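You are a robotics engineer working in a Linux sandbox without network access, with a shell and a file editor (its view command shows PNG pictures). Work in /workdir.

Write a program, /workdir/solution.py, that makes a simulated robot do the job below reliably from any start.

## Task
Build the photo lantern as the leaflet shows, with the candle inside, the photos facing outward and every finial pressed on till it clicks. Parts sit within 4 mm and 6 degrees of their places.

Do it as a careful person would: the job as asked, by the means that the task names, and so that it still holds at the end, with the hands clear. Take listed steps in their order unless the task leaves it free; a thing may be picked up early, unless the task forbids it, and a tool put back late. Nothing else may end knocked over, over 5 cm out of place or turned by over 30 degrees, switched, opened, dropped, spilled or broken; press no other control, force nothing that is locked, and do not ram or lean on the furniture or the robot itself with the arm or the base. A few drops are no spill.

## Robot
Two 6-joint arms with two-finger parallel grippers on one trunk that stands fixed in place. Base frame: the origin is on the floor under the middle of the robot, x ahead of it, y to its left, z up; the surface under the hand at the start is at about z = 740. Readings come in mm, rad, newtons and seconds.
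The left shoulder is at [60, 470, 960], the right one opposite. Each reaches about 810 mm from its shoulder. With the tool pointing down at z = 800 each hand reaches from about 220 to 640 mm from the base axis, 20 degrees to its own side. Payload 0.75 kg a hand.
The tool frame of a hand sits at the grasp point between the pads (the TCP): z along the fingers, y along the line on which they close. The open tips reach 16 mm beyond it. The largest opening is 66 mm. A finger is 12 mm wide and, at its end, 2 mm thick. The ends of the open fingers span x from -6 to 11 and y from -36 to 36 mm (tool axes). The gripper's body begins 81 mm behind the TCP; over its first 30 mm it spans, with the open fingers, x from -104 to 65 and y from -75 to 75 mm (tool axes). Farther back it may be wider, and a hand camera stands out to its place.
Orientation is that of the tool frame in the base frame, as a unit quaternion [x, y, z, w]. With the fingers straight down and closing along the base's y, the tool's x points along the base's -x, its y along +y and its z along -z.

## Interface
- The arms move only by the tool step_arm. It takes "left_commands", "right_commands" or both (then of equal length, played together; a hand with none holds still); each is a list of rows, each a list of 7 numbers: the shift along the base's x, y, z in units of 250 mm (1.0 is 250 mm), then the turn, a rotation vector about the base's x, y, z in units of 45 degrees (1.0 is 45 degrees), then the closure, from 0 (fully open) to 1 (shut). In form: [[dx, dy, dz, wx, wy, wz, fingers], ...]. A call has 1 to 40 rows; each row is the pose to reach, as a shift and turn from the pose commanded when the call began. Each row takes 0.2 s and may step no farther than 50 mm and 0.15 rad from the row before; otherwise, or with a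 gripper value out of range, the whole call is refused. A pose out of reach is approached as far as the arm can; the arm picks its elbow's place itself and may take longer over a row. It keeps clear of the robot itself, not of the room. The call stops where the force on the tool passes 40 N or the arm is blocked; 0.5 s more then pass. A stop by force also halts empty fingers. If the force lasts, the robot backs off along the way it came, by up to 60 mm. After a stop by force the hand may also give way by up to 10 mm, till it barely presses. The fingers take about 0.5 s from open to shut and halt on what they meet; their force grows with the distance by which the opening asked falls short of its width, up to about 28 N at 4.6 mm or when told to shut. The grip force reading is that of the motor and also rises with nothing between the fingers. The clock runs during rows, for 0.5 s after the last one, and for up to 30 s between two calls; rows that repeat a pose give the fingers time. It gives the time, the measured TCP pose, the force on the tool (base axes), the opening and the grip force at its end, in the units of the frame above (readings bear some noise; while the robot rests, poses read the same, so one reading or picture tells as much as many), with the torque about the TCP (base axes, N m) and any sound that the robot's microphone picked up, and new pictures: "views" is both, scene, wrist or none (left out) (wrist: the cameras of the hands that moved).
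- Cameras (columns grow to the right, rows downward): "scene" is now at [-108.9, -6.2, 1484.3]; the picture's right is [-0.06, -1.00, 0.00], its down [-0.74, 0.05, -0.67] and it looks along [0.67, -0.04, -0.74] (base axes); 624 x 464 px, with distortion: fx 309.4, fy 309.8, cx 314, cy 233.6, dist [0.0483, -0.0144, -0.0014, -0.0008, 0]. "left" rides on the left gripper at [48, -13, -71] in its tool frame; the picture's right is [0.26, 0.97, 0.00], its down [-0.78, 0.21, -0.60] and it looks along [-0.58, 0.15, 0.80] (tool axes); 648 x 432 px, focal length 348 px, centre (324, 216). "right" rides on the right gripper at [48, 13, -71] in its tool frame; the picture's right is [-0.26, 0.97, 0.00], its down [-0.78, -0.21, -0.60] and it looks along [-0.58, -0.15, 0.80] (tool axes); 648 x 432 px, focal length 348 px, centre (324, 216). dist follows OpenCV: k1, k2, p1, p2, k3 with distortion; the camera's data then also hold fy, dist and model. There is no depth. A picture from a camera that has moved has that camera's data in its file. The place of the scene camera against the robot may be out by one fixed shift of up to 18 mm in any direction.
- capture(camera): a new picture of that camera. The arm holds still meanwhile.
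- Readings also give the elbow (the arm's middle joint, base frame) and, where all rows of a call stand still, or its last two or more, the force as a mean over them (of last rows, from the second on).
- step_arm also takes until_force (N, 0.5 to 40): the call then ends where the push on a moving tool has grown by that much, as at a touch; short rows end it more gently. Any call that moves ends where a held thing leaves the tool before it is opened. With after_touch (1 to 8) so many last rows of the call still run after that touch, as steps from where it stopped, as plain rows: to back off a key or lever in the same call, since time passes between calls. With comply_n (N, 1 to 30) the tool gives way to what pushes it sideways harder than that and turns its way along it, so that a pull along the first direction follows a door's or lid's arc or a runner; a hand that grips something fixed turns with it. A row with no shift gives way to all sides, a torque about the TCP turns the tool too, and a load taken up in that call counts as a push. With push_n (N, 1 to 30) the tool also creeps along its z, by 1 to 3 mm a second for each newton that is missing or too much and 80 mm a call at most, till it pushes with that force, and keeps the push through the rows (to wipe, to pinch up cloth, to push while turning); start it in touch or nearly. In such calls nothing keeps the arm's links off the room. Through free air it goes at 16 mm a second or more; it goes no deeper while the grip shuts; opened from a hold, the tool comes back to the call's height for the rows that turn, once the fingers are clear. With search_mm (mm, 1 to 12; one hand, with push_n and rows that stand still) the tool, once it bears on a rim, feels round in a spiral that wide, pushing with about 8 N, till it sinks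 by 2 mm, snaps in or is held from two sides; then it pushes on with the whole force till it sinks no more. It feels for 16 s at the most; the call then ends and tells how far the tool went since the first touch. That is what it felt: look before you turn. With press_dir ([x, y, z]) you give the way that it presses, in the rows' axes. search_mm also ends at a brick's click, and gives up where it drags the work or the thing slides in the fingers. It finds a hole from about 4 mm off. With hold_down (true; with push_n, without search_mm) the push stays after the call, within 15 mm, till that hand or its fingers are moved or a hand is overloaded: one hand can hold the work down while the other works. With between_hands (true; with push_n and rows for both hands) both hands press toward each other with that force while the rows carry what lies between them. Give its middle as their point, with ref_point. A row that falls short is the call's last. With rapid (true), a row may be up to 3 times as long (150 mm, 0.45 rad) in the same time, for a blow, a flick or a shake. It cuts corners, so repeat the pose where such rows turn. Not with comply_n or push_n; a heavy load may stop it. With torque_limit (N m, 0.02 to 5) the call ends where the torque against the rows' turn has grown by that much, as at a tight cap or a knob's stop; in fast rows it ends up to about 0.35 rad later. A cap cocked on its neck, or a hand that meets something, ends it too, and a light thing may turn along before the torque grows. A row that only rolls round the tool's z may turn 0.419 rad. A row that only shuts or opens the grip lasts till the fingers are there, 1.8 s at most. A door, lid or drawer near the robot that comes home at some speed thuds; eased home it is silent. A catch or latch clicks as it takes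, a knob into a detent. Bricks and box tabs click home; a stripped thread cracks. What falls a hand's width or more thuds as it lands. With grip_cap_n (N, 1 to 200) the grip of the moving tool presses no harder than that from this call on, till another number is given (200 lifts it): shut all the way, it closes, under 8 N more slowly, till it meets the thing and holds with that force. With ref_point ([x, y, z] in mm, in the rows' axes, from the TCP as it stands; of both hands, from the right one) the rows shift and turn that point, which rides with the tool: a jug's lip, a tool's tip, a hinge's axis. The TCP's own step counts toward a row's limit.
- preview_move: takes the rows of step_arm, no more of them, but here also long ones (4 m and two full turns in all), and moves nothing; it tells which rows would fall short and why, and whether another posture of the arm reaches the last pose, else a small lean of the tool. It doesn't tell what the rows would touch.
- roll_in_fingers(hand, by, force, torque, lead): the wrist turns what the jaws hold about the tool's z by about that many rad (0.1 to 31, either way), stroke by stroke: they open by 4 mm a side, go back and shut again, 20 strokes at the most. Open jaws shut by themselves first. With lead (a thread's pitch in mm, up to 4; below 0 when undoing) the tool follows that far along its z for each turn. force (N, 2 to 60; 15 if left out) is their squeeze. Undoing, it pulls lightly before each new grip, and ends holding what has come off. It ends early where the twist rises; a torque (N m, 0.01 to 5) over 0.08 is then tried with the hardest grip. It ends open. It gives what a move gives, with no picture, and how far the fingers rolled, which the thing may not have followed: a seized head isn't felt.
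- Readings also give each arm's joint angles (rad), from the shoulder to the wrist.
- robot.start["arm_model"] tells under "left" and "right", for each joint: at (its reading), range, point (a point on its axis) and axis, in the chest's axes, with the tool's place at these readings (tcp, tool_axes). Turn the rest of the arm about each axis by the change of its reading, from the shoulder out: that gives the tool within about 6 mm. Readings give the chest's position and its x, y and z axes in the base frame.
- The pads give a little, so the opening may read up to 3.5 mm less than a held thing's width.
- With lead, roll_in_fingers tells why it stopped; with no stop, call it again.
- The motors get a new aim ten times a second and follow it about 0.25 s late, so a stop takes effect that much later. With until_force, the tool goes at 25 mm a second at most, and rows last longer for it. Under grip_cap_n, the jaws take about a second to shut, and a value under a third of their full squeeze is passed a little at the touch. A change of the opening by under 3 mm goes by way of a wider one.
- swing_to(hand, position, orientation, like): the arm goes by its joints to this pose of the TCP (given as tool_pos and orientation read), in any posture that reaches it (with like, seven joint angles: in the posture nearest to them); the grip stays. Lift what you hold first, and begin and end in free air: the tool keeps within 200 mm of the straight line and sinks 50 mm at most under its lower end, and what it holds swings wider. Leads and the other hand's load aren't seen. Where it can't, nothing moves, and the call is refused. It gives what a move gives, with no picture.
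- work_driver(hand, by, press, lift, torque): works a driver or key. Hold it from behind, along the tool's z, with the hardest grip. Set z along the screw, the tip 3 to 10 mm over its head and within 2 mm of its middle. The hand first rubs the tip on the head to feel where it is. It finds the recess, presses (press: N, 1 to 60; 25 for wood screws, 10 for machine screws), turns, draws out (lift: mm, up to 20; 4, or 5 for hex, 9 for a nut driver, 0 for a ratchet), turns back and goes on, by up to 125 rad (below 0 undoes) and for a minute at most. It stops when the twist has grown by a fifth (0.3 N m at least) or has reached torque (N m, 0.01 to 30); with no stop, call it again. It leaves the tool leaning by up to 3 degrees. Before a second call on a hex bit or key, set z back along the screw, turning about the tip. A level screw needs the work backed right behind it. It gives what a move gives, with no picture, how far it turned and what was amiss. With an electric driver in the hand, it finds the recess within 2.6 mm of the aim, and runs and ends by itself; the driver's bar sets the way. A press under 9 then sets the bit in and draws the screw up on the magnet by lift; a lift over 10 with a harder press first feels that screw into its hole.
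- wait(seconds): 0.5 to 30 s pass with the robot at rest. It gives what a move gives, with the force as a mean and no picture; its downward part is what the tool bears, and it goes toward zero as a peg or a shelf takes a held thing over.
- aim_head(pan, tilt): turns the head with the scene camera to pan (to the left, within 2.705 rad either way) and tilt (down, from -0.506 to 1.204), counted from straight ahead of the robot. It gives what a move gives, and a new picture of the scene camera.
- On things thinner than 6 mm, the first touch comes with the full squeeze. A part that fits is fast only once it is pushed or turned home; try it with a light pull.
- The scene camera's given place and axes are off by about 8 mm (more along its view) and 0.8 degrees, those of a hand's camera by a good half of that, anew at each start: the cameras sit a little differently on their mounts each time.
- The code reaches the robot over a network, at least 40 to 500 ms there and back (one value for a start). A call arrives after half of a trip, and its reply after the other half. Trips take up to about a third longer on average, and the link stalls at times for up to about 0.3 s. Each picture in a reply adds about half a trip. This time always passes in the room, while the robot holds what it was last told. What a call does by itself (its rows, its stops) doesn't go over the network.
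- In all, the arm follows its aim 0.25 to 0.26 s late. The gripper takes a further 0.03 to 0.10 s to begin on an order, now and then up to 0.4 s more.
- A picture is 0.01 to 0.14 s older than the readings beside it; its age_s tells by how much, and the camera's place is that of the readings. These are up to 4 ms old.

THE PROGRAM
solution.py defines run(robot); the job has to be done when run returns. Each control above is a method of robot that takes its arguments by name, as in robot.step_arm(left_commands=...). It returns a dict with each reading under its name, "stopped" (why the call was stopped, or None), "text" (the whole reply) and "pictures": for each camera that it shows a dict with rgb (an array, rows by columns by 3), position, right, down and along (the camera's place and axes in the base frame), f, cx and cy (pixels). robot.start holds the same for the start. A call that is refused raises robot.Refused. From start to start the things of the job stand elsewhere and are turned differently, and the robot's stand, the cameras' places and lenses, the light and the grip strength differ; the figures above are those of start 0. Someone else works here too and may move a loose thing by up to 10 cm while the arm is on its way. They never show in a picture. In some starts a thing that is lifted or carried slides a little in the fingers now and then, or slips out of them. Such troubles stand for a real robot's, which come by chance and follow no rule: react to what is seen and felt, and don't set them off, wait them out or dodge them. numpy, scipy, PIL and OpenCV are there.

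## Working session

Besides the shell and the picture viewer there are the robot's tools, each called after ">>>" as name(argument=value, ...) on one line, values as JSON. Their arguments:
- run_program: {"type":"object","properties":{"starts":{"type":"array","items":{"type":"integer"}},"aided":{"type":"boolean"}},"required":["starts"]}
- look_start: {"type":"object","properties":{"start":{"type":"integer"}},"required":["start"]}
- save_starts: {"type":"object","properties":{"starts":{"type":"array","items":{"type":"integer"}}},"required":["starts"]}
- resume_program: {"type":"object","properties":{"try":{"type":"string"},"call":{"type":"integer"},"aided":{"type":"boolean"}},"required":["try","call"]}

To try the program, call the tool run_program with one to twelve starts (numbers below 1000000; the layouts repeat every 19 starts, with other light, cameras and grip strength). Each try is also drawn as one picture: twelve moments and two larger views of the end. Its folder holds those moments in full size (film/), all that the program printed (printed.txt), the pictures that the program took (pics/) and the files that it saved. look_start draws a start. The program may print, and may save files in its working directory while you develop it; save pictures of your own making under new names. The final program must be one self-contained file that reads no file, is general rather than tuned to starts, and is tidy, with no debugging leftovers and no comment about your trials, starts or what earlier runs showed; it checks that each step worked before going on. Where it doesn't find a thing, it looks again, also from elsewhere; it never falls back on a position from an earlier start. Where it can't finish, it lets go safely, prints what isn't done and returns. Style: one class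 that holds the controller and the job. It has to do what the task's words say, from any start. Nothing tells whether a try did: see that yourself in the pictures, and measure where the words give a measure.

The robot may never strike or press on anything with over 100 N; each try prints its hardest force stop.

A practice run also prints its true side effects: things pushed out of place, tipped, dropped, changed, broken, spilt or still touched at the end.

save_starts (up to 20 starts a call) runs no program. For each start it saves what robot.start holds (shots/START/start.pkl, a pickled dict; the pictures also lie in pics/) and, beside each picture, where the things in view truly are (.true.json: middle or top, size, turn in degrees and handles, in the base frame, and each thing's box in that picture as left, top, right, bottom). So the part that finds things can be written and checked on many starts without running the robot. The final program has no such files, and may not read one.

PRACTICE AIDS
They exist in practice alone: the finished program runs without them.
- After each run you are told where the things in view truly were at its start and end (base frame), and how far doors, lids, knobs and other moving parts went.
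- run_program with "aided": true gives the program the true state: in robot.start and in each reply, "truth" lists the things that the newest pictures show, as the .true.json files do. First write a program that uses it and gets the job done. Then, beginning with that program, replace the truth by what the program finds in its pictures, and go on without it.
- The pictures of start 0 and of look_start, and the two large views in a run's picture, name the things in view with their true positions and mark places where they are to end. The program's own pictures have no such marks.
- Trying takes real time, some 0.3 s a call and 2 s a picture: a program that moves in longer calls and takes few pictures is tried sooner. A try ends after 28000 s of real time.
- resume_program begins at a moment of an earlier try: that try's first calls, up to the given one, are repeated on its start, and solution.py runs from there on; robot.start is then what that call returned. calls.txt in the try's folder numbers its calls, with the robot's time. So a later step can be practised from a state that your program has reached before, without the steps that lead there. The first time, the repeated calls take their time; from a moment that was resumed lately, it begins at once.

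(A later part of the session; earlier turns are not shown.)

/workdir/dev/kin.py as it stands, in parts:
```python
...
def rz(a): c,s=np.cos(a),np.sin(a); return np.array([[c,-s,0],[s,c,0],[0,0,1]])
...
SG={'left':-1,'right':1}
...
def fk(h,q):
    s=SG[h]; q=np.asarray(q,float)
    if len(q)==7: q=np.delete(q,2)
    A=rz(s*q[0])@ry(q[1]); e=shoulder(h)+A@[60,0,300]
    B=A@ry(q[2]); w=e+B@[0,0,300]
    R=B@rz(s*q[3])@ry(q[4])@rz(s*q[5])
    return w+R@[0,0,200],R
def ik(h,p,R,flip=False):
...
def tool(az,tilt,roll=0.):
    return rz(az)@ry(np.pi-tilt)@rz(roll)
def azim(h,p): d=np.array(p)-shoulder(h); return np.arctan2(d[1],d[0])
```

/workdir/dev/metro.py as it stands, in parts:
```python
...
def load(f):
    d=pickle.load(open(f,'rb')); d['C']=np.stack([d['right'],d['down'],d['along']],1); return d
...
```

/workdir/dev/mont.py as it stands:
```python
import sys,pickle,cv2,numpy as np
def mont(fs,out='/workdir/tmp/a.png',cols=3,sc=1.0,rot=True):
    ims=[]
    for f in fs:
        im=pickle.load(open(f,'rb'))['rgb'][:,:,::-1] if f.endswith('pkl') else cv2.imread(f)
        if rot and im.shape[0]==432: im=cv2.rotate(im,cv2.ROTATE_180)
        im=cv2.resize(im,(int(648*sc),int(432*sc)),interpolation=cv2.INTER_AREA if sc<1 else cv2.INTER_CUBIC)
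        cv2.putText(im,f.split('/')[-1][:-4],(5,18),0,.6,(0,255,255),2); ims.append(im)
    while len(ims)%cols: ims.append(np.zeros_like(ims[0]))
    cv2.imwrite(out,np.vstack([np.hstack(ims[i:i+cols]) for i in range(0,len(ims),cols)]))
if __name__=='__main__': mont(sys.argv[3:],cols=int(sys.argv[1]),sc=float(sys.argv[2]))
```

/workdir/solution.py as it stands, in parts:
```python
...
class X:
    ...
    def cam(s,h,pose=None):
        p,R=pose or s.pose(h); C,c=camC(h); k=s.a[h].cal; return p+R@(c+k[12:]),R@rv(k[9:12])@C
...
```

>>> run_program(starts=[10,7])

```text
start 10: the program crashed; ended at 97 s after 43 calls; force stops 0; side effects: none; picture: runs/010_start10/film.png
truly, at the start (base frame, mm): lantern base middle [377.0, -22.0, 752.0], turned -168.0 degrees; lantern pillar middle [592.0, 315.0, 813.0], turned -100.0 degrees; lantern pillar middle [585.0, 272.0, 813.0], turned -100.0 degrees; lantern pillar middle [578.0, 228.0, 813.0], turned -100.0 degrees; lantern pillar middle [571.0, 185.0, 813.0], turned -100.0 degrees; lantern pillar middle [563.0, 141.0, 813.0], turned -100.0 degrees; lantern pillar middle [556.0, 98.0, 813.0], turned -100.0 degrees; battery candle middle [401.0, -218.0, 774.0], turned -114.0 degrees; lantern top middle [388.0, 232.0, 753.0], turned -113.0 degrees; blue photo slide middle [456.0, -408.0, 809.0], turned -89.0 degrees; orange photo slide middle [459.0, -318.0, 809.0], turned -89.0 degrees; green photo slide middle [532.0, -497.0, 809.0], turned -89.0 degrees; blue photo slide middle [534.0, -317.0, 809.0], turned -89.0 degrees; orange photo slide middle [457.0, -498.0, 809.0], turned -89.0 degrees; green photo slide middle [535.0, -407.0, 809.0], turned -89.0 degrees; gold finial middle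 [354.0, -376.0, 752.0], turned 144.0 degrees
truly, at the end (base frame, mm): lantern base middle [377.0, -22.0, 752.0], turned -168.0 degrees; lantern pillar middle [592.0, 315.0, 813.0], turned -100.0 degrees; lantern pillar middle [585.0, 272.0, 813.0], turned -100.0 degrees; lantern pillar middle [578.0, 228.0, 813.0], turned -100.0 degrees; lantern pillar middle [571.0, 185.0, 813.0], turned -100.0 degrees; lantern pillar middle [563.0, 141.0, 813.0], turned -100.0 degrees; lantern pillar middle [556.0, 98.0, 813.0], turned -100.0 degrees; battery candle middle [401.0, -218.0, 774.0], turned -114.0 degrees; lantern top middle [388.0, 232.0, 753.0], turned -113.0 degrees; blue photo slide middle [456.0, -408.0, 809.0], turned -89.0 degrees; orange photo slide middle [459.0, -318.0, 809.0], turned -89.0 degrees; green photo slide middle [532.0, -497.0, 809.0], turned -89.0 degrees; blue photo slide middle [534.0, -317.0, 809.0], turned -89.0 degrees; orange photo slide middle [457.0, -498.0, 809.0], turned -89.0 degrees; green photo slide middle [535.0, -407.0, 809.0], turned -89.0 degrees; gold finial middle [354.0, -376.0, 752.0], turned 144.0 degrees
{'at': [0.33249, 0.28833, 0.0, 1.45752, -0.0007, 1.41756, 0.3283], 'range': [[-3.05433, 3.05433], [-1.81514, 1.22173], [0.0, 0.0], [0.03491, 3.10669], [-3.05433, 3.05433], [-1.8326, 2.19911], [-3.05433, 3.05433]], 'point': [[60.0, -470.0, -48.0], [60.0, -470.0, 0.0], [60.0, -470.0, 0.0], [194.6, -423.5, 270.7], [380.7, -359.2, 235.9], [473.8, -327.1, 218.5], [471.7, -327.9, 113.8]], 'axis': [[0.0, 0.0, 1.0], [-0.3264, 0.9452, 0.0], [0.0, 0.0, 0.0], [-0.3264, 0.9452, 0.0], [0.9308, 0.3215, -0.174], [-0.3266, 0.9452, -0.0008], [-0.0202, -0.0078, -0.9998]], 'slides': [False, False, False, False, False, False, False],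 'tcp': [469.9, -328.6, 18.8], 'tool_axes': [[-0.9998, -0.0034, 0.0195], [-0.0036, 1.0, -0.0077], [-0.0194, -0.0078, -0.9998]]}
 left [520. 170. 980.] err [-0.9  3.4 -3.8] [-0.34  1.82  0.42] F [-10.6, 6.0, -2.5] op 0.1 None t 2.6
 right [ 520. -170.  980.] err [-1.6 -0.1 -6.1] [ 0.34  0.84 -0.09] F [-12.0, -6.6, -2.8] op 0.0 None t 5.0
Traceback (most recent call last):
  File "solution.py", line 123, in run
    for i in range(8): go([play+40,play+40,play+40,-play],'-step40')
                       ~~^^^^^^^^^^^^^^^^^^^^^^^^^^^^^^^^^^^^^^^^^^^
  File "solution.py", line 116, in go
    x.now=robot.step_arm(**rows)
          ~~~~~~~~~~~~~~^^^^^^^^
Refused: row 1 steps farther than a row can; nothing moved

start 7: the program crashed; ended at 75 s after 43 calls; force stops 0; side effects: none; picture: runs/010_start7/film.png
truly, at the start (base frame, mm): lantern base middle [522.0, -64.0, 752.0], turned 176.0 degrees; lantern pillar middle [546.0, 343.0, 813.0], turned -88.0 degrees; lantern pillar middle [547.0, 299.0, 813.0], turned -88.0 degrees; lantern pillar middle [548.0, 255.0, 813.0], turned -88.0 degrees; lantern pillar middle [549.0, 211.0, 813.0], turned -88.0 degrees; lantern pillar middle [551.0, 167.0, 813.0], turned -88.0 degrees; lantern pillar middle [552.0, 123.0, 813.0], turned -88.0 degrees; battery candle middle [302.0, -115.0, 774.0], turned 160.0 degrees; lantern top middle [365.0, 277.0, 753.0], turned 166.0 degrees; blue photo slide middle [437.0, -345.0, 809.0], turned -90.0 degrees; orange photo slide middle [442.0, -255.0, 809.0], turned -90.0 degrees; green photo slide middle [512.0, -435.0, 809.0], turned -90.0 degrees; blue photo slide middle [517.0, -255.0, 809.0], turned -90.0 degrees; orange photo slide middle [437.0, -435.0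, 809.0], turned -90.0 degrees; green photo slide middle [517.0, -345.0, 809.0], turned -90.0 degrees; gold finial middle [380.0, -552.0, 752.0], turned 133.0 degrees
truly, at the end (base frame, mm): lantern base middle [522.0, -64.0, 752.0], turned 176.0 degrees; lantern pillar middle [546.0, 343.0, 813.0], turned -88.0 degrees; lantern pillar middle [547.0, 299.0, 813.0], turned -88.0 degrees; lantern pillar middle [548.0, 255.0, 813.0], turned -88.0 degrees; lantern pillar middle [549.0, 211.0, 813.0], turned -88.0 degrees; lantern pillar middle [551.0, 167.0, 813.0], turned -88.0 degrees; lantern pillar middle [552.0, 123.0, 813.0], turned -88.0 degrees; battery candle middle [302.0, -115.0, 774.0], turned 160.0 degrees; lantern top middle [365.0, 277.0, 753.0], turned 166.0 degrees; blue photo slide middle [437.0, -345.0, 809.0], turned -90.0 degrees; orange photo slide middle [442.0, -255.0, 809.0], turned -90.0 degrees; green photo slide middle [512.0, -435.0, 809.0], turned -90.0 degrees; blue photo slide middle [517.0, -255.0, 809.0], turned -90.0 degrees; orange photo slide middle [437.0, -435.0, 809.0], turned -90.0 degrees; green photo slide middle [517.0, -345.0, 809.0], turned -90.0 degrees; gold finial middle [380.0, -552.0, 752.0], turned 133.0 degrees
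{'at': [0.42551, 0.15743, 0.0, 1.46224, 0.00087, 1.54409, 0.42307], 'range': [[-3.05433, 3.05433], [-1.81514, 1.22173], [0.0, 0.0], [0.03491, 3.10669], [-3.05433, 3.05433], [-1.8326, 2.19911], [-3.05433, 3.05433]], 'point': [[60.0, -470.0, -48.0], [60.0, -470.0, 0.0], [60.0, -470.0, 0.0], [156.4, -426.3, 287.0], [338.3, -343.9, 277.2], [429.3, -302.6, 272.3], [427.2, -303.5, 167.6]], 'axis': [[0.0, 0.0, 1.0], [-0.4128, 0.9108, 0.0], [0.0, 0.0, 0.0], [-0.4128, 0.9108, 0.0], [0.9097, 0.4123, -0.0488], [-0.4127, 0.9108, 0.0009], [-0.0205, -0.0083, -0.9998]], 'slides': [False, False, False, False, False, False, False], 'tcp': [425.3, -304.3, 72.6], 'tool_axes': [[-0.9998, -0.0015, 0.0197], [-0.0017, 1.0, -0.0083], [-0.0197, -0.0083, -0.9998]]}
 left [520. 170. 980.] err [-4.2  5.4 -4.5] [-0.29  1.92  0.31] F [-11.2, 6.9, -0.8] op 0.0 None t 2.4
 right [ 520. -170.  980.] err [-1.2 -1.2 -6.9] [ 0.14  0.79 -0.26] F [-12.9, -8.6, -3.2] op 0.0 None t 4.3
Traceback (most recent call last):
  File "solution.py", line 123, in run
    for i in range(8): go([play+40,play+40,play+40,-play],'-step40')
                       ~~^^^^^^^^^^^^^^^^^^^^^^^^^^^^^^^^^^^^^^^^^^^
  File "solution.py", line 116, in go
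    x.now=robot.step_arm(**rows)
          ~~~~~~~~~~~~~~^^^^^^^^
Refused: row 1 steps farther than a row can; nothing moved
```

```bash
cd /workdir && sed -i "/'-step40'/d; /arm_model/d" solution.py
```

```text
(no output)
```

>>> run_program(starts=[10])

```text
start 10: the program ran to its end; ended at 117 s after 49 calls; force stops 0; side effects: none; picture: runs/011_start10/film.png
truly, at the start (base frame, mm): lantern base middle [377.0, -22.0, 752.0], turned -168.0 degrees; lantern pillar middle [592.0, 315.0, 813.0], turned -100.0 degrees; lantern pillar middle [585.0, 272.0, 813.0], turned -100.0 degrees; lantern pillar middle [578.0, 228.0, 813.0], turned -100.0 degrees; lantern pillar middle [571.0, 185.0, 813.0], turned -100.0 degrees; lantern pillar middle [563.0, 141.0, 813.0], turned -100.0 degrees; lantern pillar middle [556.0, 98.0, 813.0], turned -100.0 degrees; battery candle middle [401.0, -218.0, 774.0], turned -114.0 degrees; lantern top middle [388.0, 232.0, 753.0], turned -113.0 degrees; blue photo slide middle [456.0, -408.0, 809.0], turned -89.0 degrees; orange photo slide middle [459.0, -318.0, 809.0], turned -89.0 degrees; green photo slide middle [532.0, -497.0, 809.0], turned -89.0 degrees; blue photo slide middle [534.0, -317.0, 809.0], turned -89.0 degrees; orange photo slide middle [457.0, -498.0, 809.0], turned -89.0 degrees; green photo slide middle [535.0, -407.0, 809.0], turned -89.0 degrees; gold finial middle [354.0, -376.0, 752.0], turned 144.0 degrees
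truly, at the end (base frame, mm): lantern base middle [377.0, -22.0, 752.0], turned -168.0 degrees; lantern pillar middle [592.0, 315.0, 813.0], turned -100.0 degrees; lantern pillar middle [585.0, 272.0, 813.0], turned -100.0 degrees; lantern pillar middle [571.0, 185.0, 813.0], turned -100.0 degrees; lantern pillar middle [563.0, 141.0, 813.0], turned -100.0 degrees; lantern pillar middle [556.0, 98.0, 813.0], turned -100.0 degrees; battery candle middle [401.0, -218.0, 774.0], turned -114.0 degrees; lantern top middle [388.0, 232.0, 753.0], turned -113.0 degrees; blue photo slide middle [456.0, -408.0, 809.0], turned -89.0 degrees; orange photo slide middle [459.0, -318.0, 809.0], turned -89.0 degrees; green photo slide middle [532.0, -497.0, 809.0], turned -89.0 degrees; blue photo slide middle [534.0, -317.0, 809.0], turned -89.0 degrees; orange photo slide middle [457.0, -498.0, 809.0], turned -89.0 degrees; green photo slide middle [535.0, -407.0, 809.0], turned -89.0 degrees; gold finial middle [354.0, -376.0, 752.0], turned 144.0 degrees; gold finial middle [307.0, -208.0, 752.0], turned 165.0 degrees
 left [520. 170. 980.] err [-0.9  3.4 -3.8] [-0.34  1.82  0.42] F [-10.6, 6.0, -2.5] op 0.1 None t 2.6
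 right [ 520. -170.  980.] err [-1.6 -0.1 -6.1] [ 0.34  0.84 -0.09] F [-12.0, -6.6, -2.8] op 0.0 None t 5.0
real 83.65778875350952
 left [ 330.   60. 1000.] err [ 2.5  2.5 12.9] [-1.57  1.19  0.02] F [6.2, -6.6, -0.1] op 65.7 None t 99.9
 right [ 400. -250. 1000.] err [ 5.  -3.4 17.8] [-0.8  -2.06 -0.46] F [9.2, 6.1, 2.2] op 66.0 None t 102.3
 right [ 400. -250. 1000.] err [-4.3 -0.2  4.5] [ 0.65  2.27 -0.93] F [-1.9, -1.3, 0.9] op 9.9 None t 107.4
 right [ 400. -250. 1000.] err [ 0.2 -1.5 -1.3] [-2.03  2.19  0.6 ] F [-9.1, -6.5, -3.8] op 9.9 None t 115.8
```

```bash
cd /workdir && python - <<'E'
import pickle,numpy as np
np.set_printoptions(linewidth=220,suppress=True,precision=1)
L=pickle.load(open('runs/011_start10/id.pkl','rb'))
for tag in dict.fromkeys(e['tag'] for e in L):
    for h in ('left','right'):
        E=np.array([e['e'][h] for e in L if e['tag']==tag])
        print(tag,h,*[f'{E[:,j]} sd {E[1:,j].std():.1f}' for j in range(3)],'wrist sd',E[:,3:].std(0))
E
python dev/mont.py 3 0.9 runs/011_start10/h{0,1,2}.pkl
```

```text
step15 left [ 0.9 -2.5 -1.8 -1.4 -2.  -2.2 -0.2 -2.1] sd 0.7 [10.3  4.4  5.3  3.7  3.1  3.9  3.9  4.8] sd 0.7 [-2.9  2.7  3.8  2.8  0.8  1.5 14.5  5.8] sd 4.3 wrist sd [1.  3.4 1.3]
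step15 right [-0.7 -3.8 -2.5  0.  -4.3 -4.4 -0.6 -2.9] sd 1.6 [4.8 2.5 2.5 3.1 3.  6.8 6.3 8. ] sd 2.2 [  0.3  -0.9  -1.9  -4.7  -7.4 -12.9 -10.1  -2.1] sd 4.3 wrist sd [1.2 3.4 1.8]
step5 left [-7.  -6.1 -3.7 -2.8 -3.8 -5.  -2.8 -5.3] sd 1.2 [6.2 5.  5.7 5.4 4.7 7.1 7.9 9.3] sd 1.6 [ 7.4  9.4 10.3  4.8  3.6  6.3  4.4  0.6] sd 3.1 wrist sd [0.8 2.  0.7]
step5 right [-2.8 -3.1 -2.5 -3.1 -2.7 -2.6 -3.1 -3.1] sd 0.3 [11.6 10.6 12.3 10.1  8.8  8.7  9.   8.1] sd 1.3 [ -6.9 -12.5  -9.2  -1.6  -7.  -12.3 -12.1 -11.2] sd 3.7 wrist sd [1.2 3.  0.4]
ease left [-2.4 -2.2 -3.4 -3.5 -3.3 -4.7 -2.  -4.7] sd 1.0 [11.6  8.   7.5  7.4  7.6  6.3  7.   2.9] sd 1.6 [-4.7  0.9  3.2  5.3 -0.3  7.4  5.   9. ] sd 3.1 wrist sd [1.6 3.6 1.5]
ease right [-2.9 -4.5 -3.6 -2.8 -3.9 -1.8 -3.8 -5.2] sd 1.0 [ 6.6  9.   6.4  3.5  4.9 10.4  4.3  5.7] sd 2.3 [ -7.8  -8.7  -5.   -1.4  -4.2 -10.5  -1.7  -4.9] sd 3.1 wrist sd [0.9 2.8 1.1]
dither left [-1.6 -2.7 -4.3 -2.5 -3.7 -3.8 -2.3 -1.8] sd 0.9 [11.1 11.1 11.8 12.  11.  15.1 12.8  7.3] sd 2.2 [ 2.1 -3.5  5.2  3.7 -1.4 -5.6  2.6  0.8] sd 3.7 wrist sd [0.4 1.9 1.2]
dither right [ 0.3 -0.2  0.1 -0.1  0.7  0.4  0.  -0.4] sd 0.4 [16.2 12.1 12.2 16.1  8.6 16.5  9.7 15.4] sd 2.9 [ -9.8  -4.5  -6.1  -9.3  -6.1 -14.   -6.3 -10.8] sd 3.1 wrist sd [0.5 2.3 0.9]
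-step15 left [-4.  -4.9 -5.1 -4.4 -3.6 -4.3 -4.5 -4.9] sd 0.5 [16.7 15.8 13.6 13.6 12.8 12.3 11.9 12. ] sd 1.3 [-7.7 -7.2 -9.1 -1.1 -4.3 -4.4 -2.5 -0.4] sd 2.9 wrist sd [1.2 1.2 1.5]
-step15 right [ 1.2  0.8  2.9  0.6 -2.5 -3.8 -2.8  3.5] sd 2.7 [15.2 12.4 16.8 14.5 14.2 14.9 16.1 12.8] sd 1.5 [-10.3  -4.8 -12.   -8.  -13.1 -13.9 -13.2  -4.8] sd 3.7 wrist sd [1.8 2.  1.2]
```

View /workdir/tmp/a.png

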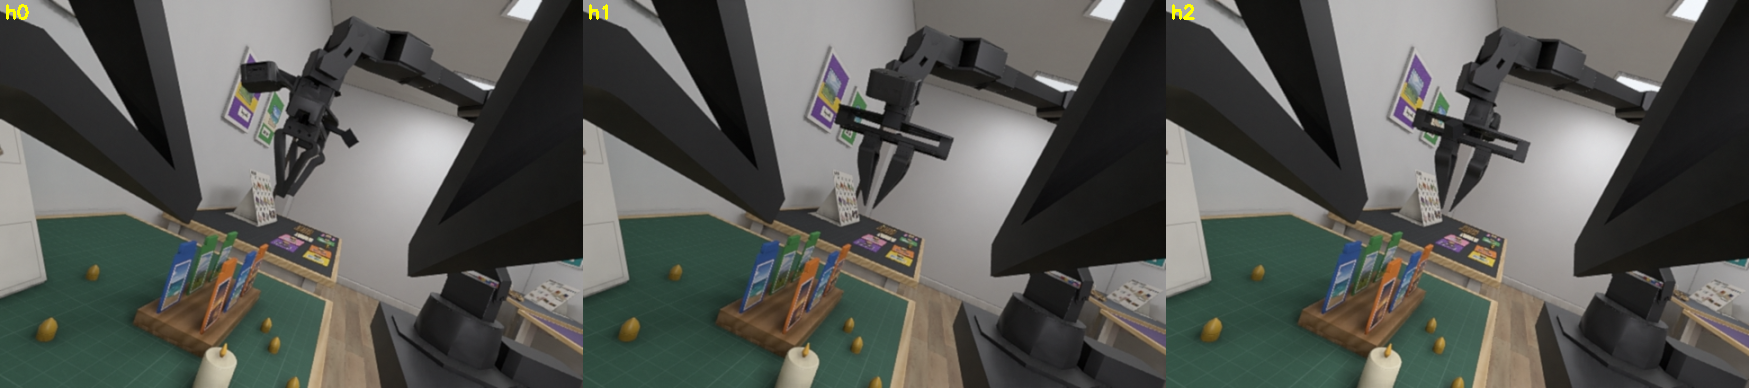

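```bash
cd /workdir && python - <<'E'
import pickle,sys,cv2
sys.path.insert(0,'dev')
from kin import *
np.set_printoptions(linewidth=220,suppress=True,precision=1)
L=pickle.load(open('runs/011_start10/id.pkl','rb'))
for tag in dict.fromkeys(e['tag'] for e in L):
    for h in ('left','right'):
        p=np.array([520,-170*SG[h],980.]); az=azim(h,p); R0=tool(az,np.radians(15)); q=ik(h,p,R0); t=R0.T@[0,0,-121]
        E=np.array([e['e'][h] for e in L if e['tag']==tag])/1e3
        P=np.array([fk(h,q+e)[0] for e in E])-p; P=P@rz(az)
        T=np.array([fk(h,q+e)[0]+fk(h,q+e)[1]@t for e in E])-p+[0,0,121]; T=T@rz(az)
        print(tag,h,'tcp rad',P[:,0],'z',P[:,2],'sd',P[1:].std(0),'tip sd',T[1:].std(0))
ims=[cv2.resize(pickle.load(open(f'runs/011_start10/h{i}.pkl','rb'))['rgb'][::-1,::-1,::-1][10:250,240:460],None,fx=2.7,fy=2.7,interpolation=cv2.INTER_CUBIC) for i in range(3)]
cv2.imwrite('tmp/a.png',(255*(np.hstack(ims)/255)**.6).astype(np.uint8))
E
```

```text
step15 left tcp rad [ 2.2  1.3  0.5  0.7  0.6  0.8 -0.   0.5] z [-4.3 -2.9 -3.9 -2.7 -1.8 -2.4 -6.4 -4.2] sd [0.4 0.3 1.4] tip sd [0.6 0.3 1.4]
step15 right tcp rad [1.7 1.6 1.7 1.4 1.9 2.9 2.2 0.9] z [-2.3 -0.7 -0.4  0.   1.   0.8  0.  -3.6] sd [0.6 0.7 1.4] tip sd [0.9 0.6 1.4]
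step5 left tcp rad [0.7 0.  0.2 0.6 1.3 0.9 0.7 1.2] z [-5.4 -5.5 -6.1 -4.2 -3.3 -5.5 -5.5 -5. ] sd [0.4 0.6 0.9] tip sd [0.6 0.5 0.9]
step5 right tcp rad [2.4 2.7 2.3 2.  1.5 2.7 2.5 2.3] z [-3.8 -1.5 -3.5 -4.6 -2.4 -0.5 -0.8 -0.6] sd [0.4 0.2 1.5] tip sd [0.6 0.3 1.5]
ease left tcp rad [1.7 1.2 0.7 0.9 1.6 0.8 1.2 0.9] z [-4.6 -4.4 -4.9 -5.4 -3.7 -5.4 -5.  -4. ] sd [0.3 0.3 0.6] tip sd [0.4 0.3 0.6]
ease right tcp rad [2.2 2.3 2.2 1.8 2.2 2.3 1.9 1.9] z [-0.8 -1.8 -1.5 -1.1 -0.9 -2.1 -1.4 -1.2] sd [0.2 0.6 0.4] tip sd [0.2 0.6 0.4]
dither left tcp rad [1.  2.4 1.1 0.8 1.8 2.4 1.7 1.9] z [-6.5 -4.5 -7.8 -7.5 -5.2 -6.1 -7.4 -3.8] sd [0.6 0.5 1.5] tip sd [0.9 0.5 1.5]
dither right tcp rad [3.5 2.1 2.5 2.2 2.6 3.3 2.  3.3] z [-5.2 -4.8 -4.3 -5.6 -2.3 -4.2 -3.  -4.5] sd [0.5 0.1 1. ] tip sd [0.6 0.2 1. ]
-step15 left tcp rad [2.8 2.6 3.  1.1 1.8 1.3 1.3 1.3] z [-6.3 -6.  -4.1 -6.9 -5.4 -5.2 -5.5 -6.2] sd [0.7 0.1 0.8] tip sd [1.  0.2 0.8]
-step15 right tcp rad [1.9 1.7 2.7 1.8 2.4 2.9 2.4 1.5] z [-4.9 -5.  -5.1 -5.2 -3.4 -3.4 -4.4 -5.3] sd [0.5 1.2 0.8] tip sd [0.6 1.1 0.8]
```

View /workdir/tmp/a.png

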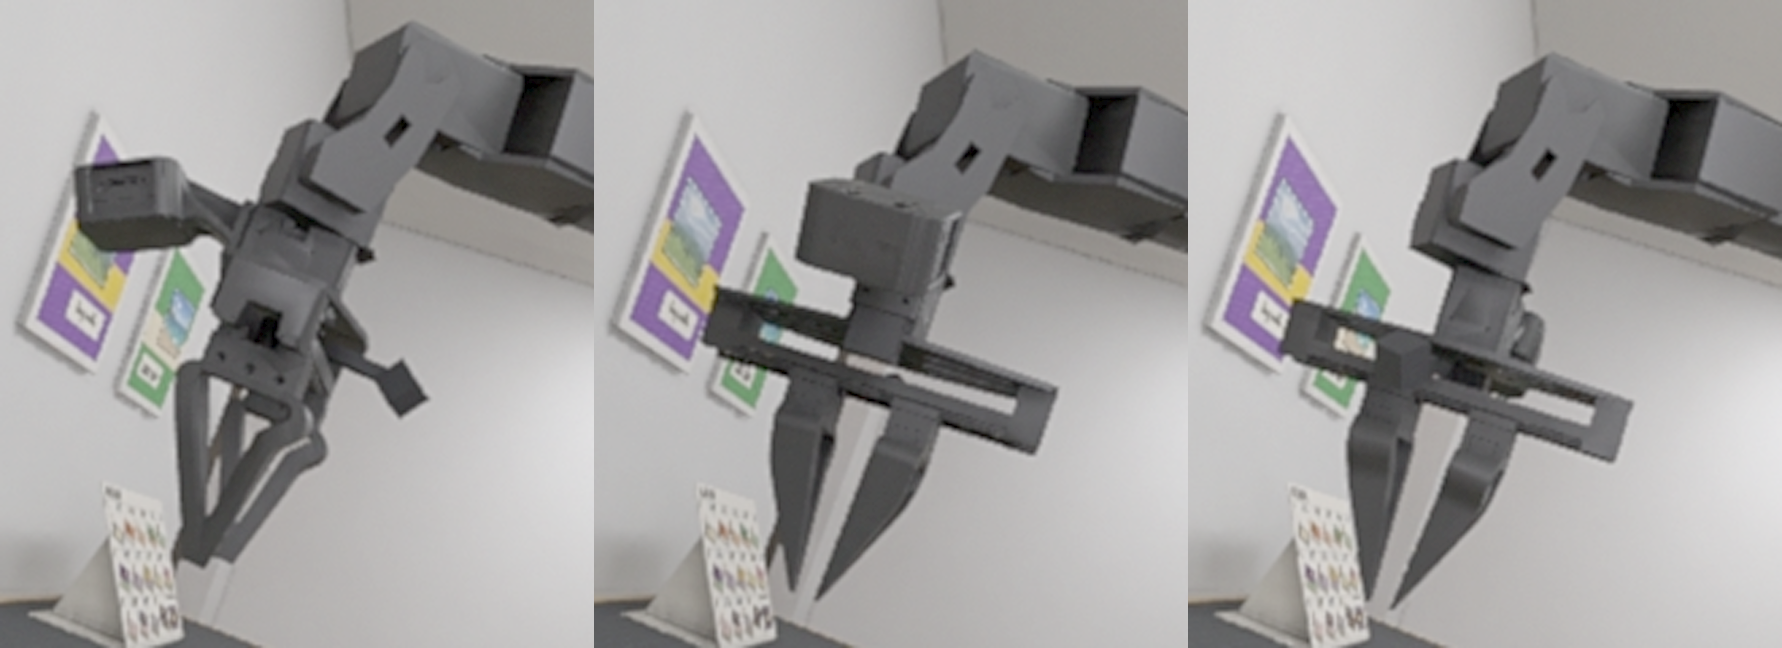

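```bash
cd /workdir
python - <<'E'
import pickle,numpy as np,cv2,sys
sys.path.insert(0,'dev')
from kin import *
np.set_printoptions(linewidth=220,suppress=True,precision=2)
ims=[]
for s in range(19):
    d=pickle.load(open(f'shots/{s}/start.pkl','rb')); P=d['pictures']
    o=[]
    for h in SG:
        c=P[h]; R=Rot.from_quat(d[h+'_orientation']).as_matrix(); p=np.array(d[h+'_tool_pos'])
        o.append((c['rgb'].shape[:2],c['f'],c['cx'],c['cy'],c.get('dist'),(R.T@(c['position']-p)).round(1)))
    c=P['scene']
    if s<8: print(s,o,c['rgb'].shape,c['f'],c.get('fy'),c['cx'],c['cy'],c.get('dist'),c['position'],d['head pan, tilt'])
    ims.append(cv2.resize(c['rgb'][120:360,:,::-1],None,fx=.72,fy=.72,interpolation=cv2.INTER_AREA))
ims.append(ims[0]*0)
cv2.imwrite('tmp/a.png',np.vstack([np.hstack(ims[i:i+4]) for i in range(0,20,4)]))
E
```

```text
0 [((432, 648), 348.0, 324.0, 216.0, None, array([ 48.1, -12.5, -71. ])), ((432, 648), 348.0, 324.0, 216.0, None, array([ 48.2,  12. , -71.1]))] (464, 624, 3) 309.4 309.8 314.0 233.6 [ 0.05 -0.01 -0.   -0.    0.  ] [-108.9   -6.2 1484.3] [-0.063, 0.831]
1 [((432, 648), 348.0, 324.0, 216.0, None, array([ 47.8, -13.2, -70.8])), ((432, 648), 348.0, 324.0, 216.0, None, array([ 48.6,  12.8, -71. ]))] (464, 624, 3) 243.5 243.8 314.0 233.6 [ 0.05 -0.01 -0.   -0.    0.  ] [-127.4   19.3 1465.8] [0.239, 1.035]
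2 [((432, 648), 348.0, 324.0, 216.0, None, array([ 48.2, -12.4, -70.8])), ((432, 648), 348.0, 324.0, 216.0, None, array([ 47.9,  12.1, -71. ]))] (464, 624, 3) 242.9 243.3 314.0 233.6 [ 0.05 -0.01 -0.   -0.    0.  ] [-123.1  -15.3 1469.1] [-0.182, 0.997]
3 [((432, 648), 348.0, 324.0, 216.0, None, array([ 48.4, -13.1, -70.8])), ((432, 648), 348.0, 324.0, 216.0, None, array([ 48.1,  13.7, -70.7]))] (464, 624, 3) 288.5 288.9 314.0 233.6 [ 0.05 -0.01 -0.   -0.    0.  ] [-105.4    3.2 1489.2] [0.031, 0.784]
4 [((432, 648), 348.0, 324.0, 216.0, None, array([ 48.4, -13.2, -70.9])), ((432, 648), 348.0, 324.0, 216.0, None, array([ 47. ,  13.3, -70.5]))] (464, 624, 3) 258.1 258.4 314.0 233.6 [ 0.05 -0.01 -0.   -0.    0.  ] [-121.8    9.1 1469.4] [0.106, 0.993]
5 [((432, 648), 348.0, 324.0, 216.0, None, array([ 48.2, -12.1, -70.6])), ((432, 648), 348.0, 324.0, 216.0, None, array([ 47.9,  11.3, -70.9]))] (464, 624, 3) 320.6 321.0 314.0 233.6 [ 0.05 -0.01 -0.   -0.    0.  ] [-112.1   12.8 1480.9] [0.134, 0.866]
6 [((432, 648), 348.0, 324.0, 216.0, None, array([ 48. , -12.6, -71. ])), ((432, 648), 348.0, 324.0, 216.0, None, array([ 48.8,  13.1, -70.8]))] (464, 624, 3) 249.6 249.9 314.0 233.6 [ 0.05 -0.01 -0.   -0.    0.  ] [-129.4    4.8 1462.2] [0.063, 1.08]
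7 [((432, 648), 348.0, 324.0, 216.0, None, array([ 48.2, -12.3, -71. ])), ((432, 648), 348.0, 324.0, 216.0, None, array([ 47.9,  12.2, -70.8]))] (464, 624, 3) 246.6 247.0 314.0 233.6 [ 0.05 -0.01 -0.   -0.    0.  ] [-127.3    0.1 1463.8] [0.002, 1.061]
```

View /workdir/tmp/a.png

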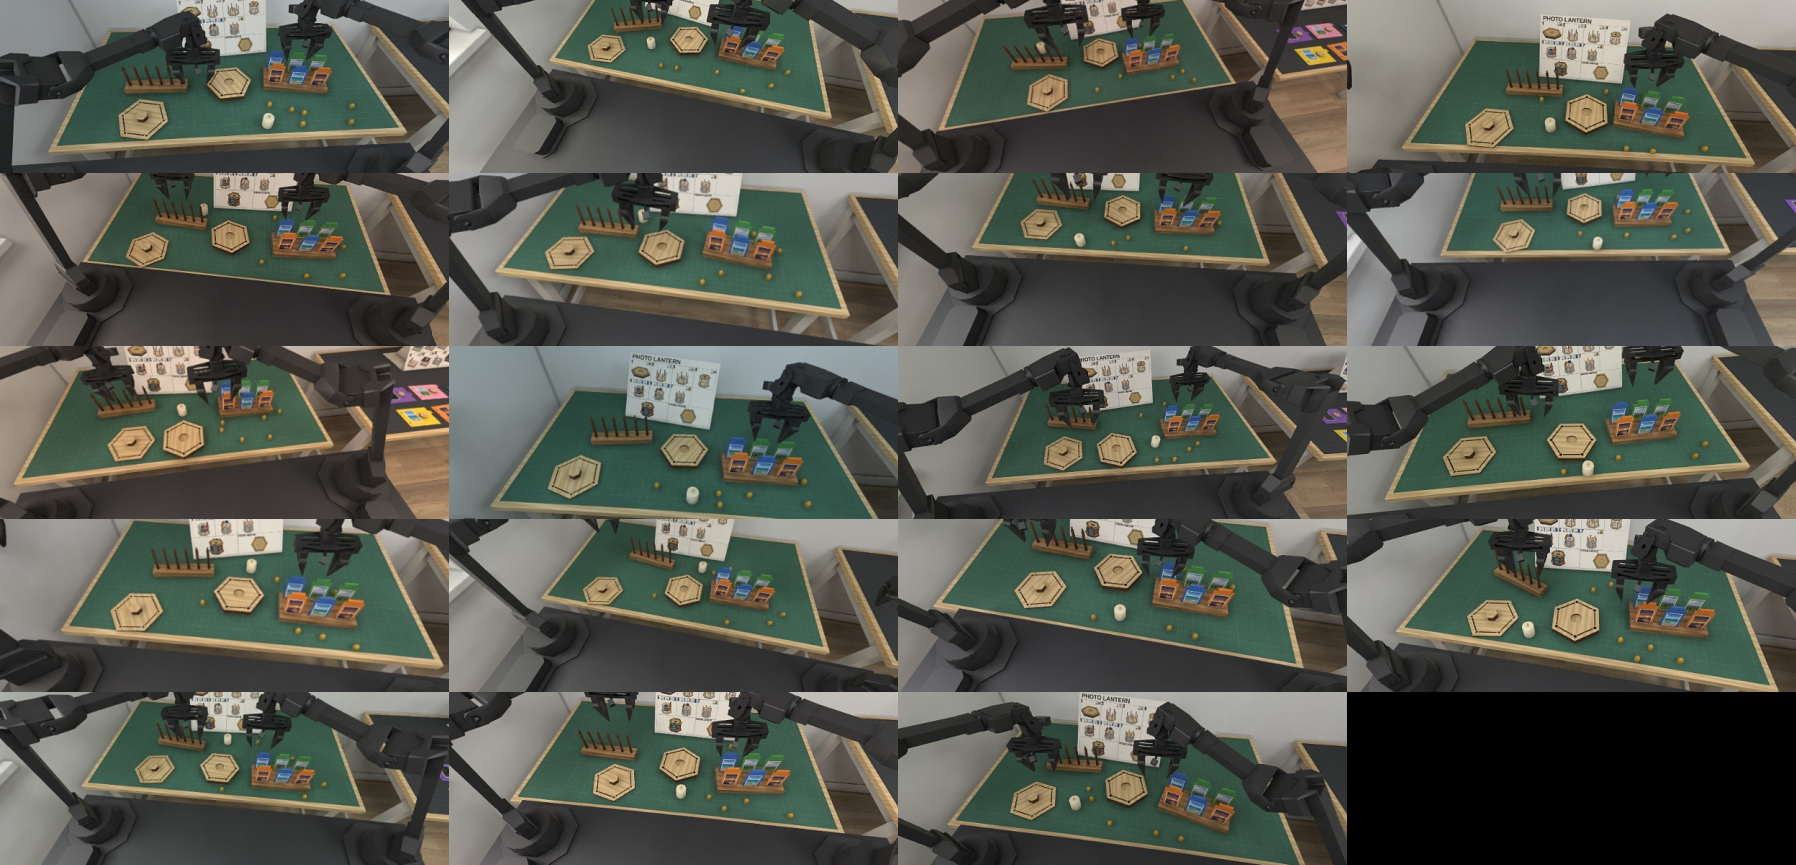

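```bash
mkdir -p /workdir/src && cd /workdir && cat > src/10_geometry.py <<'E'
"""Builds the photo lantern: pillars, candle, top, photo slides and finials, in the leaflet's order.

Lengths are in mm and angles in rad. A pose is a 4 x 4 matrix in the robot's base frame.
"""
from itertools import product
from types import SimpleNamespace

import cv2
import numpy as np
from scipy.optimize import least_squares
from scipy.spatial.transform import Rotation

DEG = np.pi / 180
SIXTH = np.pi / 3
UP = np.array([0.0, 0.0, 1.0])


# ---------------------------------------------------------------- poses

def shift(x, y=None, z=0.0):
    pose = np.eye(4)
    pose[:3, 3] = x if y is None else (x, y, z)
    return pose


def turn(vector):
    pose = np.eye(4)
    pose[:3, :3] = cv2.Rodrigues(np.asarray(vector, float))[0]
    return pose


def turn_y(angle):
    c, s = np.cos(angle), np.sin(angle)
    return np.array([[c, 0, s, 0], [0, 1, 0, 0], [-s, 0, c, 0], [0, 0, 0, 1.0]])


def turn_z(angle):
    c, s = np.cos(angle), np.sin(angle)
    return np.array([[c, -s, 0, 0], [s, c, 0, 0], [0, 0, 1, 0], [0, 0, 0, 1.0]])


def inverse(pose):
    back = np.eye(4)
    back[:3, :3] = pose[:3, :3].T
    back[:3, 3] = -pose[:3, :3].T @ pose[:3, 3]
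    return back


def carry(pose, points):
    return np.asarray(points, float) @ pose[:3, :3].T + pose[:3, 3]


def place(pose):
    return pose[:3, 3].copy()


def yaw(pose):
    return np.arctan2(pose[1, 0], pose[0, 0])


def lean(pose):
    return np.arccos(np.clip(pose[2, 2], -1, 1))


def nudged(pose, step):
    """The pose shifted by step[:3] and turned about its own origin by step[3:], in base axes."""
    moved = turn(step[3:]) @ pose
    moved[:3, 3] = pose[:3, 3] + step[:3]
    return moved


def gap(start, goal):
    """The step that nudges start into goal."""
    spin = Rotation.from_matrix(goal[:3, :3] @ start[:3, :3].T).as_rotvec()
    return np.r_[goal[:3, 3] - start[:3, 3], spin]


def wrap(angle, period=2 * np.pi):
    return (angle + period / 2) % period - period / 2


def level(angle):
    return np.array([np.cos(angle), np.sin(angle), 0.0])


def apart(a, b):
    """The horizontal distance between two points."""
    return np.hypot(a[0] - b[0], a[1] - b[1])


def pointing(point, heading, tilt, roll=0.0):
    """A tool pose whose fingers point down and, by tilt, toward heading; its camera trails."""
    return shift(point) @ turn_z(heading) @ turn_y(np.pi - tilt) @ turn_z(roll)


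# ---------------------------------------------------------------- the arms

SIDE = {"left": 1, "right": -1}
UPPER_ARM, FOREARM, WRIST = np.hypot(60, 300), 300.0, 200.0
ELBOW_SET = np.arctan2(60, 300)
JOINT_LOW = np.array([-2.0, -1.5, 0.40, -2.9, 0.25, -2.9])
JOINT_HIGH = np.array([2.0, 1.2, 2.85, 2.9, 2.15, 2.9])
PLAY = np.array([3.5, 10.0, 6.5, 3.0, 2.5, 3.0]) * 1e-3
OPENING = 66.0


def shoulder(hand):
    return np.array([60.0, 470.0 * SIDE[hand], 960.0])


def bearing(hand, point):
    return np.arctan2(point[1] - shoulder(hand)[1], point[0] - shoulder(hand)[0])


def forward(hand, q):
    """The tool's pose for six joint angles."""
    return (shift(shoulder(hand)) @ turn_z(q[0]) @ turn_y(q[1]) @ shift(60, 0, 300) @ turn_y(q[2])
            @ shift(0, 0, FOREARM) @ turn_z(q[3]) @ turn_y(q[4]) @ turn_z(q[5]) @ shift(0, 0, WRIST))


def backward(hand, pose):
    """The joint angles, elbow up, that come nearest to a tool pose."""
    wrist = pose[:3, 3] - WRIST * pose[:3, 2] - shoulder(hand)
    bend = np.arccos(np.clip((wrist @ wrist - UPPER_ARM ** 2 - FOREARM ** 2) / (2 * UPPER_ARM * FOREARM), -1, 1))
    rise = (np.arctan2(np.hypot(wrist[0], wrist[1]), wrist[2])
            - np.arctan2(FOREARM * np.sin(bend), UPPER_ARM + FOREARM * np.cos(bend)))
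    waist = np.arctan2(wrist[1], wrist[0])
    m = (turn_z(waist) @ turn_y(rise + bend))[:3, :3].T @ pose[:3, :3]
    return np.array([waist, rise - ELBOW_SET, bend + ELBOW_SET, np.arctan2(m[1, 2], m[0, 2]),
                     np.arccos(np.clip(m[2, 2], -1, 1)), np.arctan2(m[2, 1], -m[2, 0])])


def camera_mount(hand):
    """The pose that a hand's camera is meant to have in the tool frame."""
    s = SIDE[hand]
    axes = np.array([[0.2565 * s, 0.9665, 0], [-0.7755, 0.2057 * s, -0.597], [-0.577, 0.153 * s, 0.8022]]).T
    mount = shift(47.8, -12.9 * s, -70.7)
    mount[:3, :3] = Rotation.from_matrix(axes).as_matrix()
    return mount
E
cat > dev/collect.py <<'E'
import pickle,time
np.set_printoptions(linewidth=200,suppress=True,precision=2)
class C:
    def __init__(s,robot):
        s.r=robot; s.now=dict(robot.start); s.u={h:np.zeros(6) for h in SIDE}; s.log=[]; s.n=0; s.cmd={h:s.read(h) for h in SIDE}
    def read(s,h):
        T=shift(s.now[h+'_tool_pos']); T[:3,:3]=Rotation.from_quat(s.now[h+'_orientation']).as_matrix(); return T
    def q(s,h): return backward(h,s.read(h))
    def ok(s,h,T):
        q=backward(h,T); w=place(T)-200*T[:3,2]
        return np.all(q>JOINT_LOW) and np.all(q<JOINT_HIGH) and (w[0]>215 or w[2]>1040)
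    def go(s,h,T,grip=0.):
        q0=s.q(h); q1=backward(h,T); d=gap(forward(h,q0),T)
        n=int(np.ceil(max(np.linalg.norm(d[:3])/28,np.linalg.norm(d[3:])/.085,np.abs(q1-q0).max()/.085,1)))
        ts=list(np.arange(1,n)/n)+[1-a/n for a in (.4,.2,.08,.02,0)]
        qs=[q0+(q1-q0)*t for t in ts]
        while qs:
            part,qs=qs[:38],qs[38:]; qp=s.q(h); u=s.u[h].copy(); A=forward(h,qp+u); rows=[]
            for q in part:
                u=np.clip(u+4*(q-qp),-PLAY,PLAY); qp=q; d=gap(A,forward(h,q+u)); rows.append([float(v) for v in np.r_[d[:3]/250,d[3:]/(np.pi/4),grip]])
            o=s.r.step_arm(**{h+'_commands':rows}); s.now.update(o); s.cmd[h]=nudged(s.cmd[h],d); s.u[h]=np.clip(q+u-s.q(h),-PLAY,PLAY)
            bad=[k for k in o if 'reach' in k]
            if bad or o['stopped']: print('!!',h,bad,o['stopped'],place(T))
            s.log.append(dict(h=h,q0=q0,want=q,q=s.q(h),cmd=backward(h,s.cmd[h]),bad=bool(bad or o['stopped']),last=not qs))
    def snap(s,h,name):
        o=s.r.capture(camera=h); d=dict(o['pictures'][h]); d.update(hand=h,truth=o.get('truth'),keys=list(o),state={k:v for k,v in s.now.items() if k not in('pictures','truth')})
        pickle.dump(d,open('%02d_%s_%s.pkl'%(s.n,name,h),'wb')); s.n+=1; return o
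    def aim(s,h,target,dist,head,tilt,roll=0,row=125):
        T=pointing((0,0,0),head,tilt*DEG,roll*DEG); cam=T@camera_mount(h); d=cam[:3,:3]@[0,(row-216)/348,1]; d/=np.linalg.norm(d)
        return shift(np.array(target)-d*dist-place(cam))@T
    def low(s,T): return carry(T,[[0,36,16],[0,-36,16],[65,0,-71],[0,75,-81],[0,-75,-81],[-104,0,-100]])[:,2].min()
    def see(s,h,name,target,dist,dh=0,tilt=0,roll=0,head=None,floor=893,grip=0.):
        for t in range(tilt,56,5):
            for d in range(dist,dist+121,20):
                T=s.aim(h,target,d,(bearing(h,target) if head is None else head)+dh*DEG,t,roll)
                if s.low(T)>floor and s.ok(h,T):
                    s.go(h,T,grip); s.snap(h,name); return True
def run(robot):
    c=C(robot); t0=time.time()
    park=lambda h:c.go(h,pointing((300,470*SIDE[h],1080),0,0))
    for h in SIDE: park(h)
    robot.aim_head(pan=0.,tilt=.85)
    T=c.snap('scene','park')['truth']; get=lambda n:[np.array(t['centre'],float) for t in T if n in t['name']]
    B=get('base')[0]; B[2]=763.5
    for h in SIDE:
        for dh,tilt,roll in ((0,0,0),(35,20,0),(-35,20,0),(0,5,70),(0,5,-70),(0,25,0)): c.see(h,'base',B,215,dh,tilt,roll)
        if h=='left':
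            P=get('top')[0]; P[2]=746
            for dh,tilt,roll in ((0,-10,0),(0,-5,80),(0,-5,-80)): c.see(h,'top',P,220,dh,tilt,roll)
            P=get('pillar'); c.see(h,'prack',np.mean(P,0),260,0,15); c.see(h,'pillar',P[0]+[0,0,10],160,0,20)
        else:
            P=get('slide'); c.see(h,'srack',np.mean(P,0),260,head=0.,tilt=0); c.see(h,'slide',P[0]+[0,0,50],140,head=1.5,tilt=10,grip=.6)
            c.see(h,'slide',P[-1]+[0,0,50],140,head=1.5,tilt=10,grip=.6)
        for n in ('candle','finial'):
            for p in get(n):
                if (p[1]>0)==(h=='left'): c.see(h,n,p,170,0,-5)
        park(h)
    pickle.dump(c.log,open('log.pkl','wb')); print('real',time.time()-t0,c.n)
E
cat src/10_geometry.py dev/collect.py > solution.py && python -c "
import solution as s,numpy as np,sys
sys.path.insert(0,'dev'); import kin
q=np.array([.3,.4,1.2,.2,1,-.5]);T=s.forward('right',q);print(T[:3,3],kin.fk('right',q)[0],s.backward('right',T))"
```

```text
[ 599.59 -268.09 1036.17] [ 599.59 -268.09 1036.17] [ 0.3  0.4  1.2  0.2  1.  -0.5]
```

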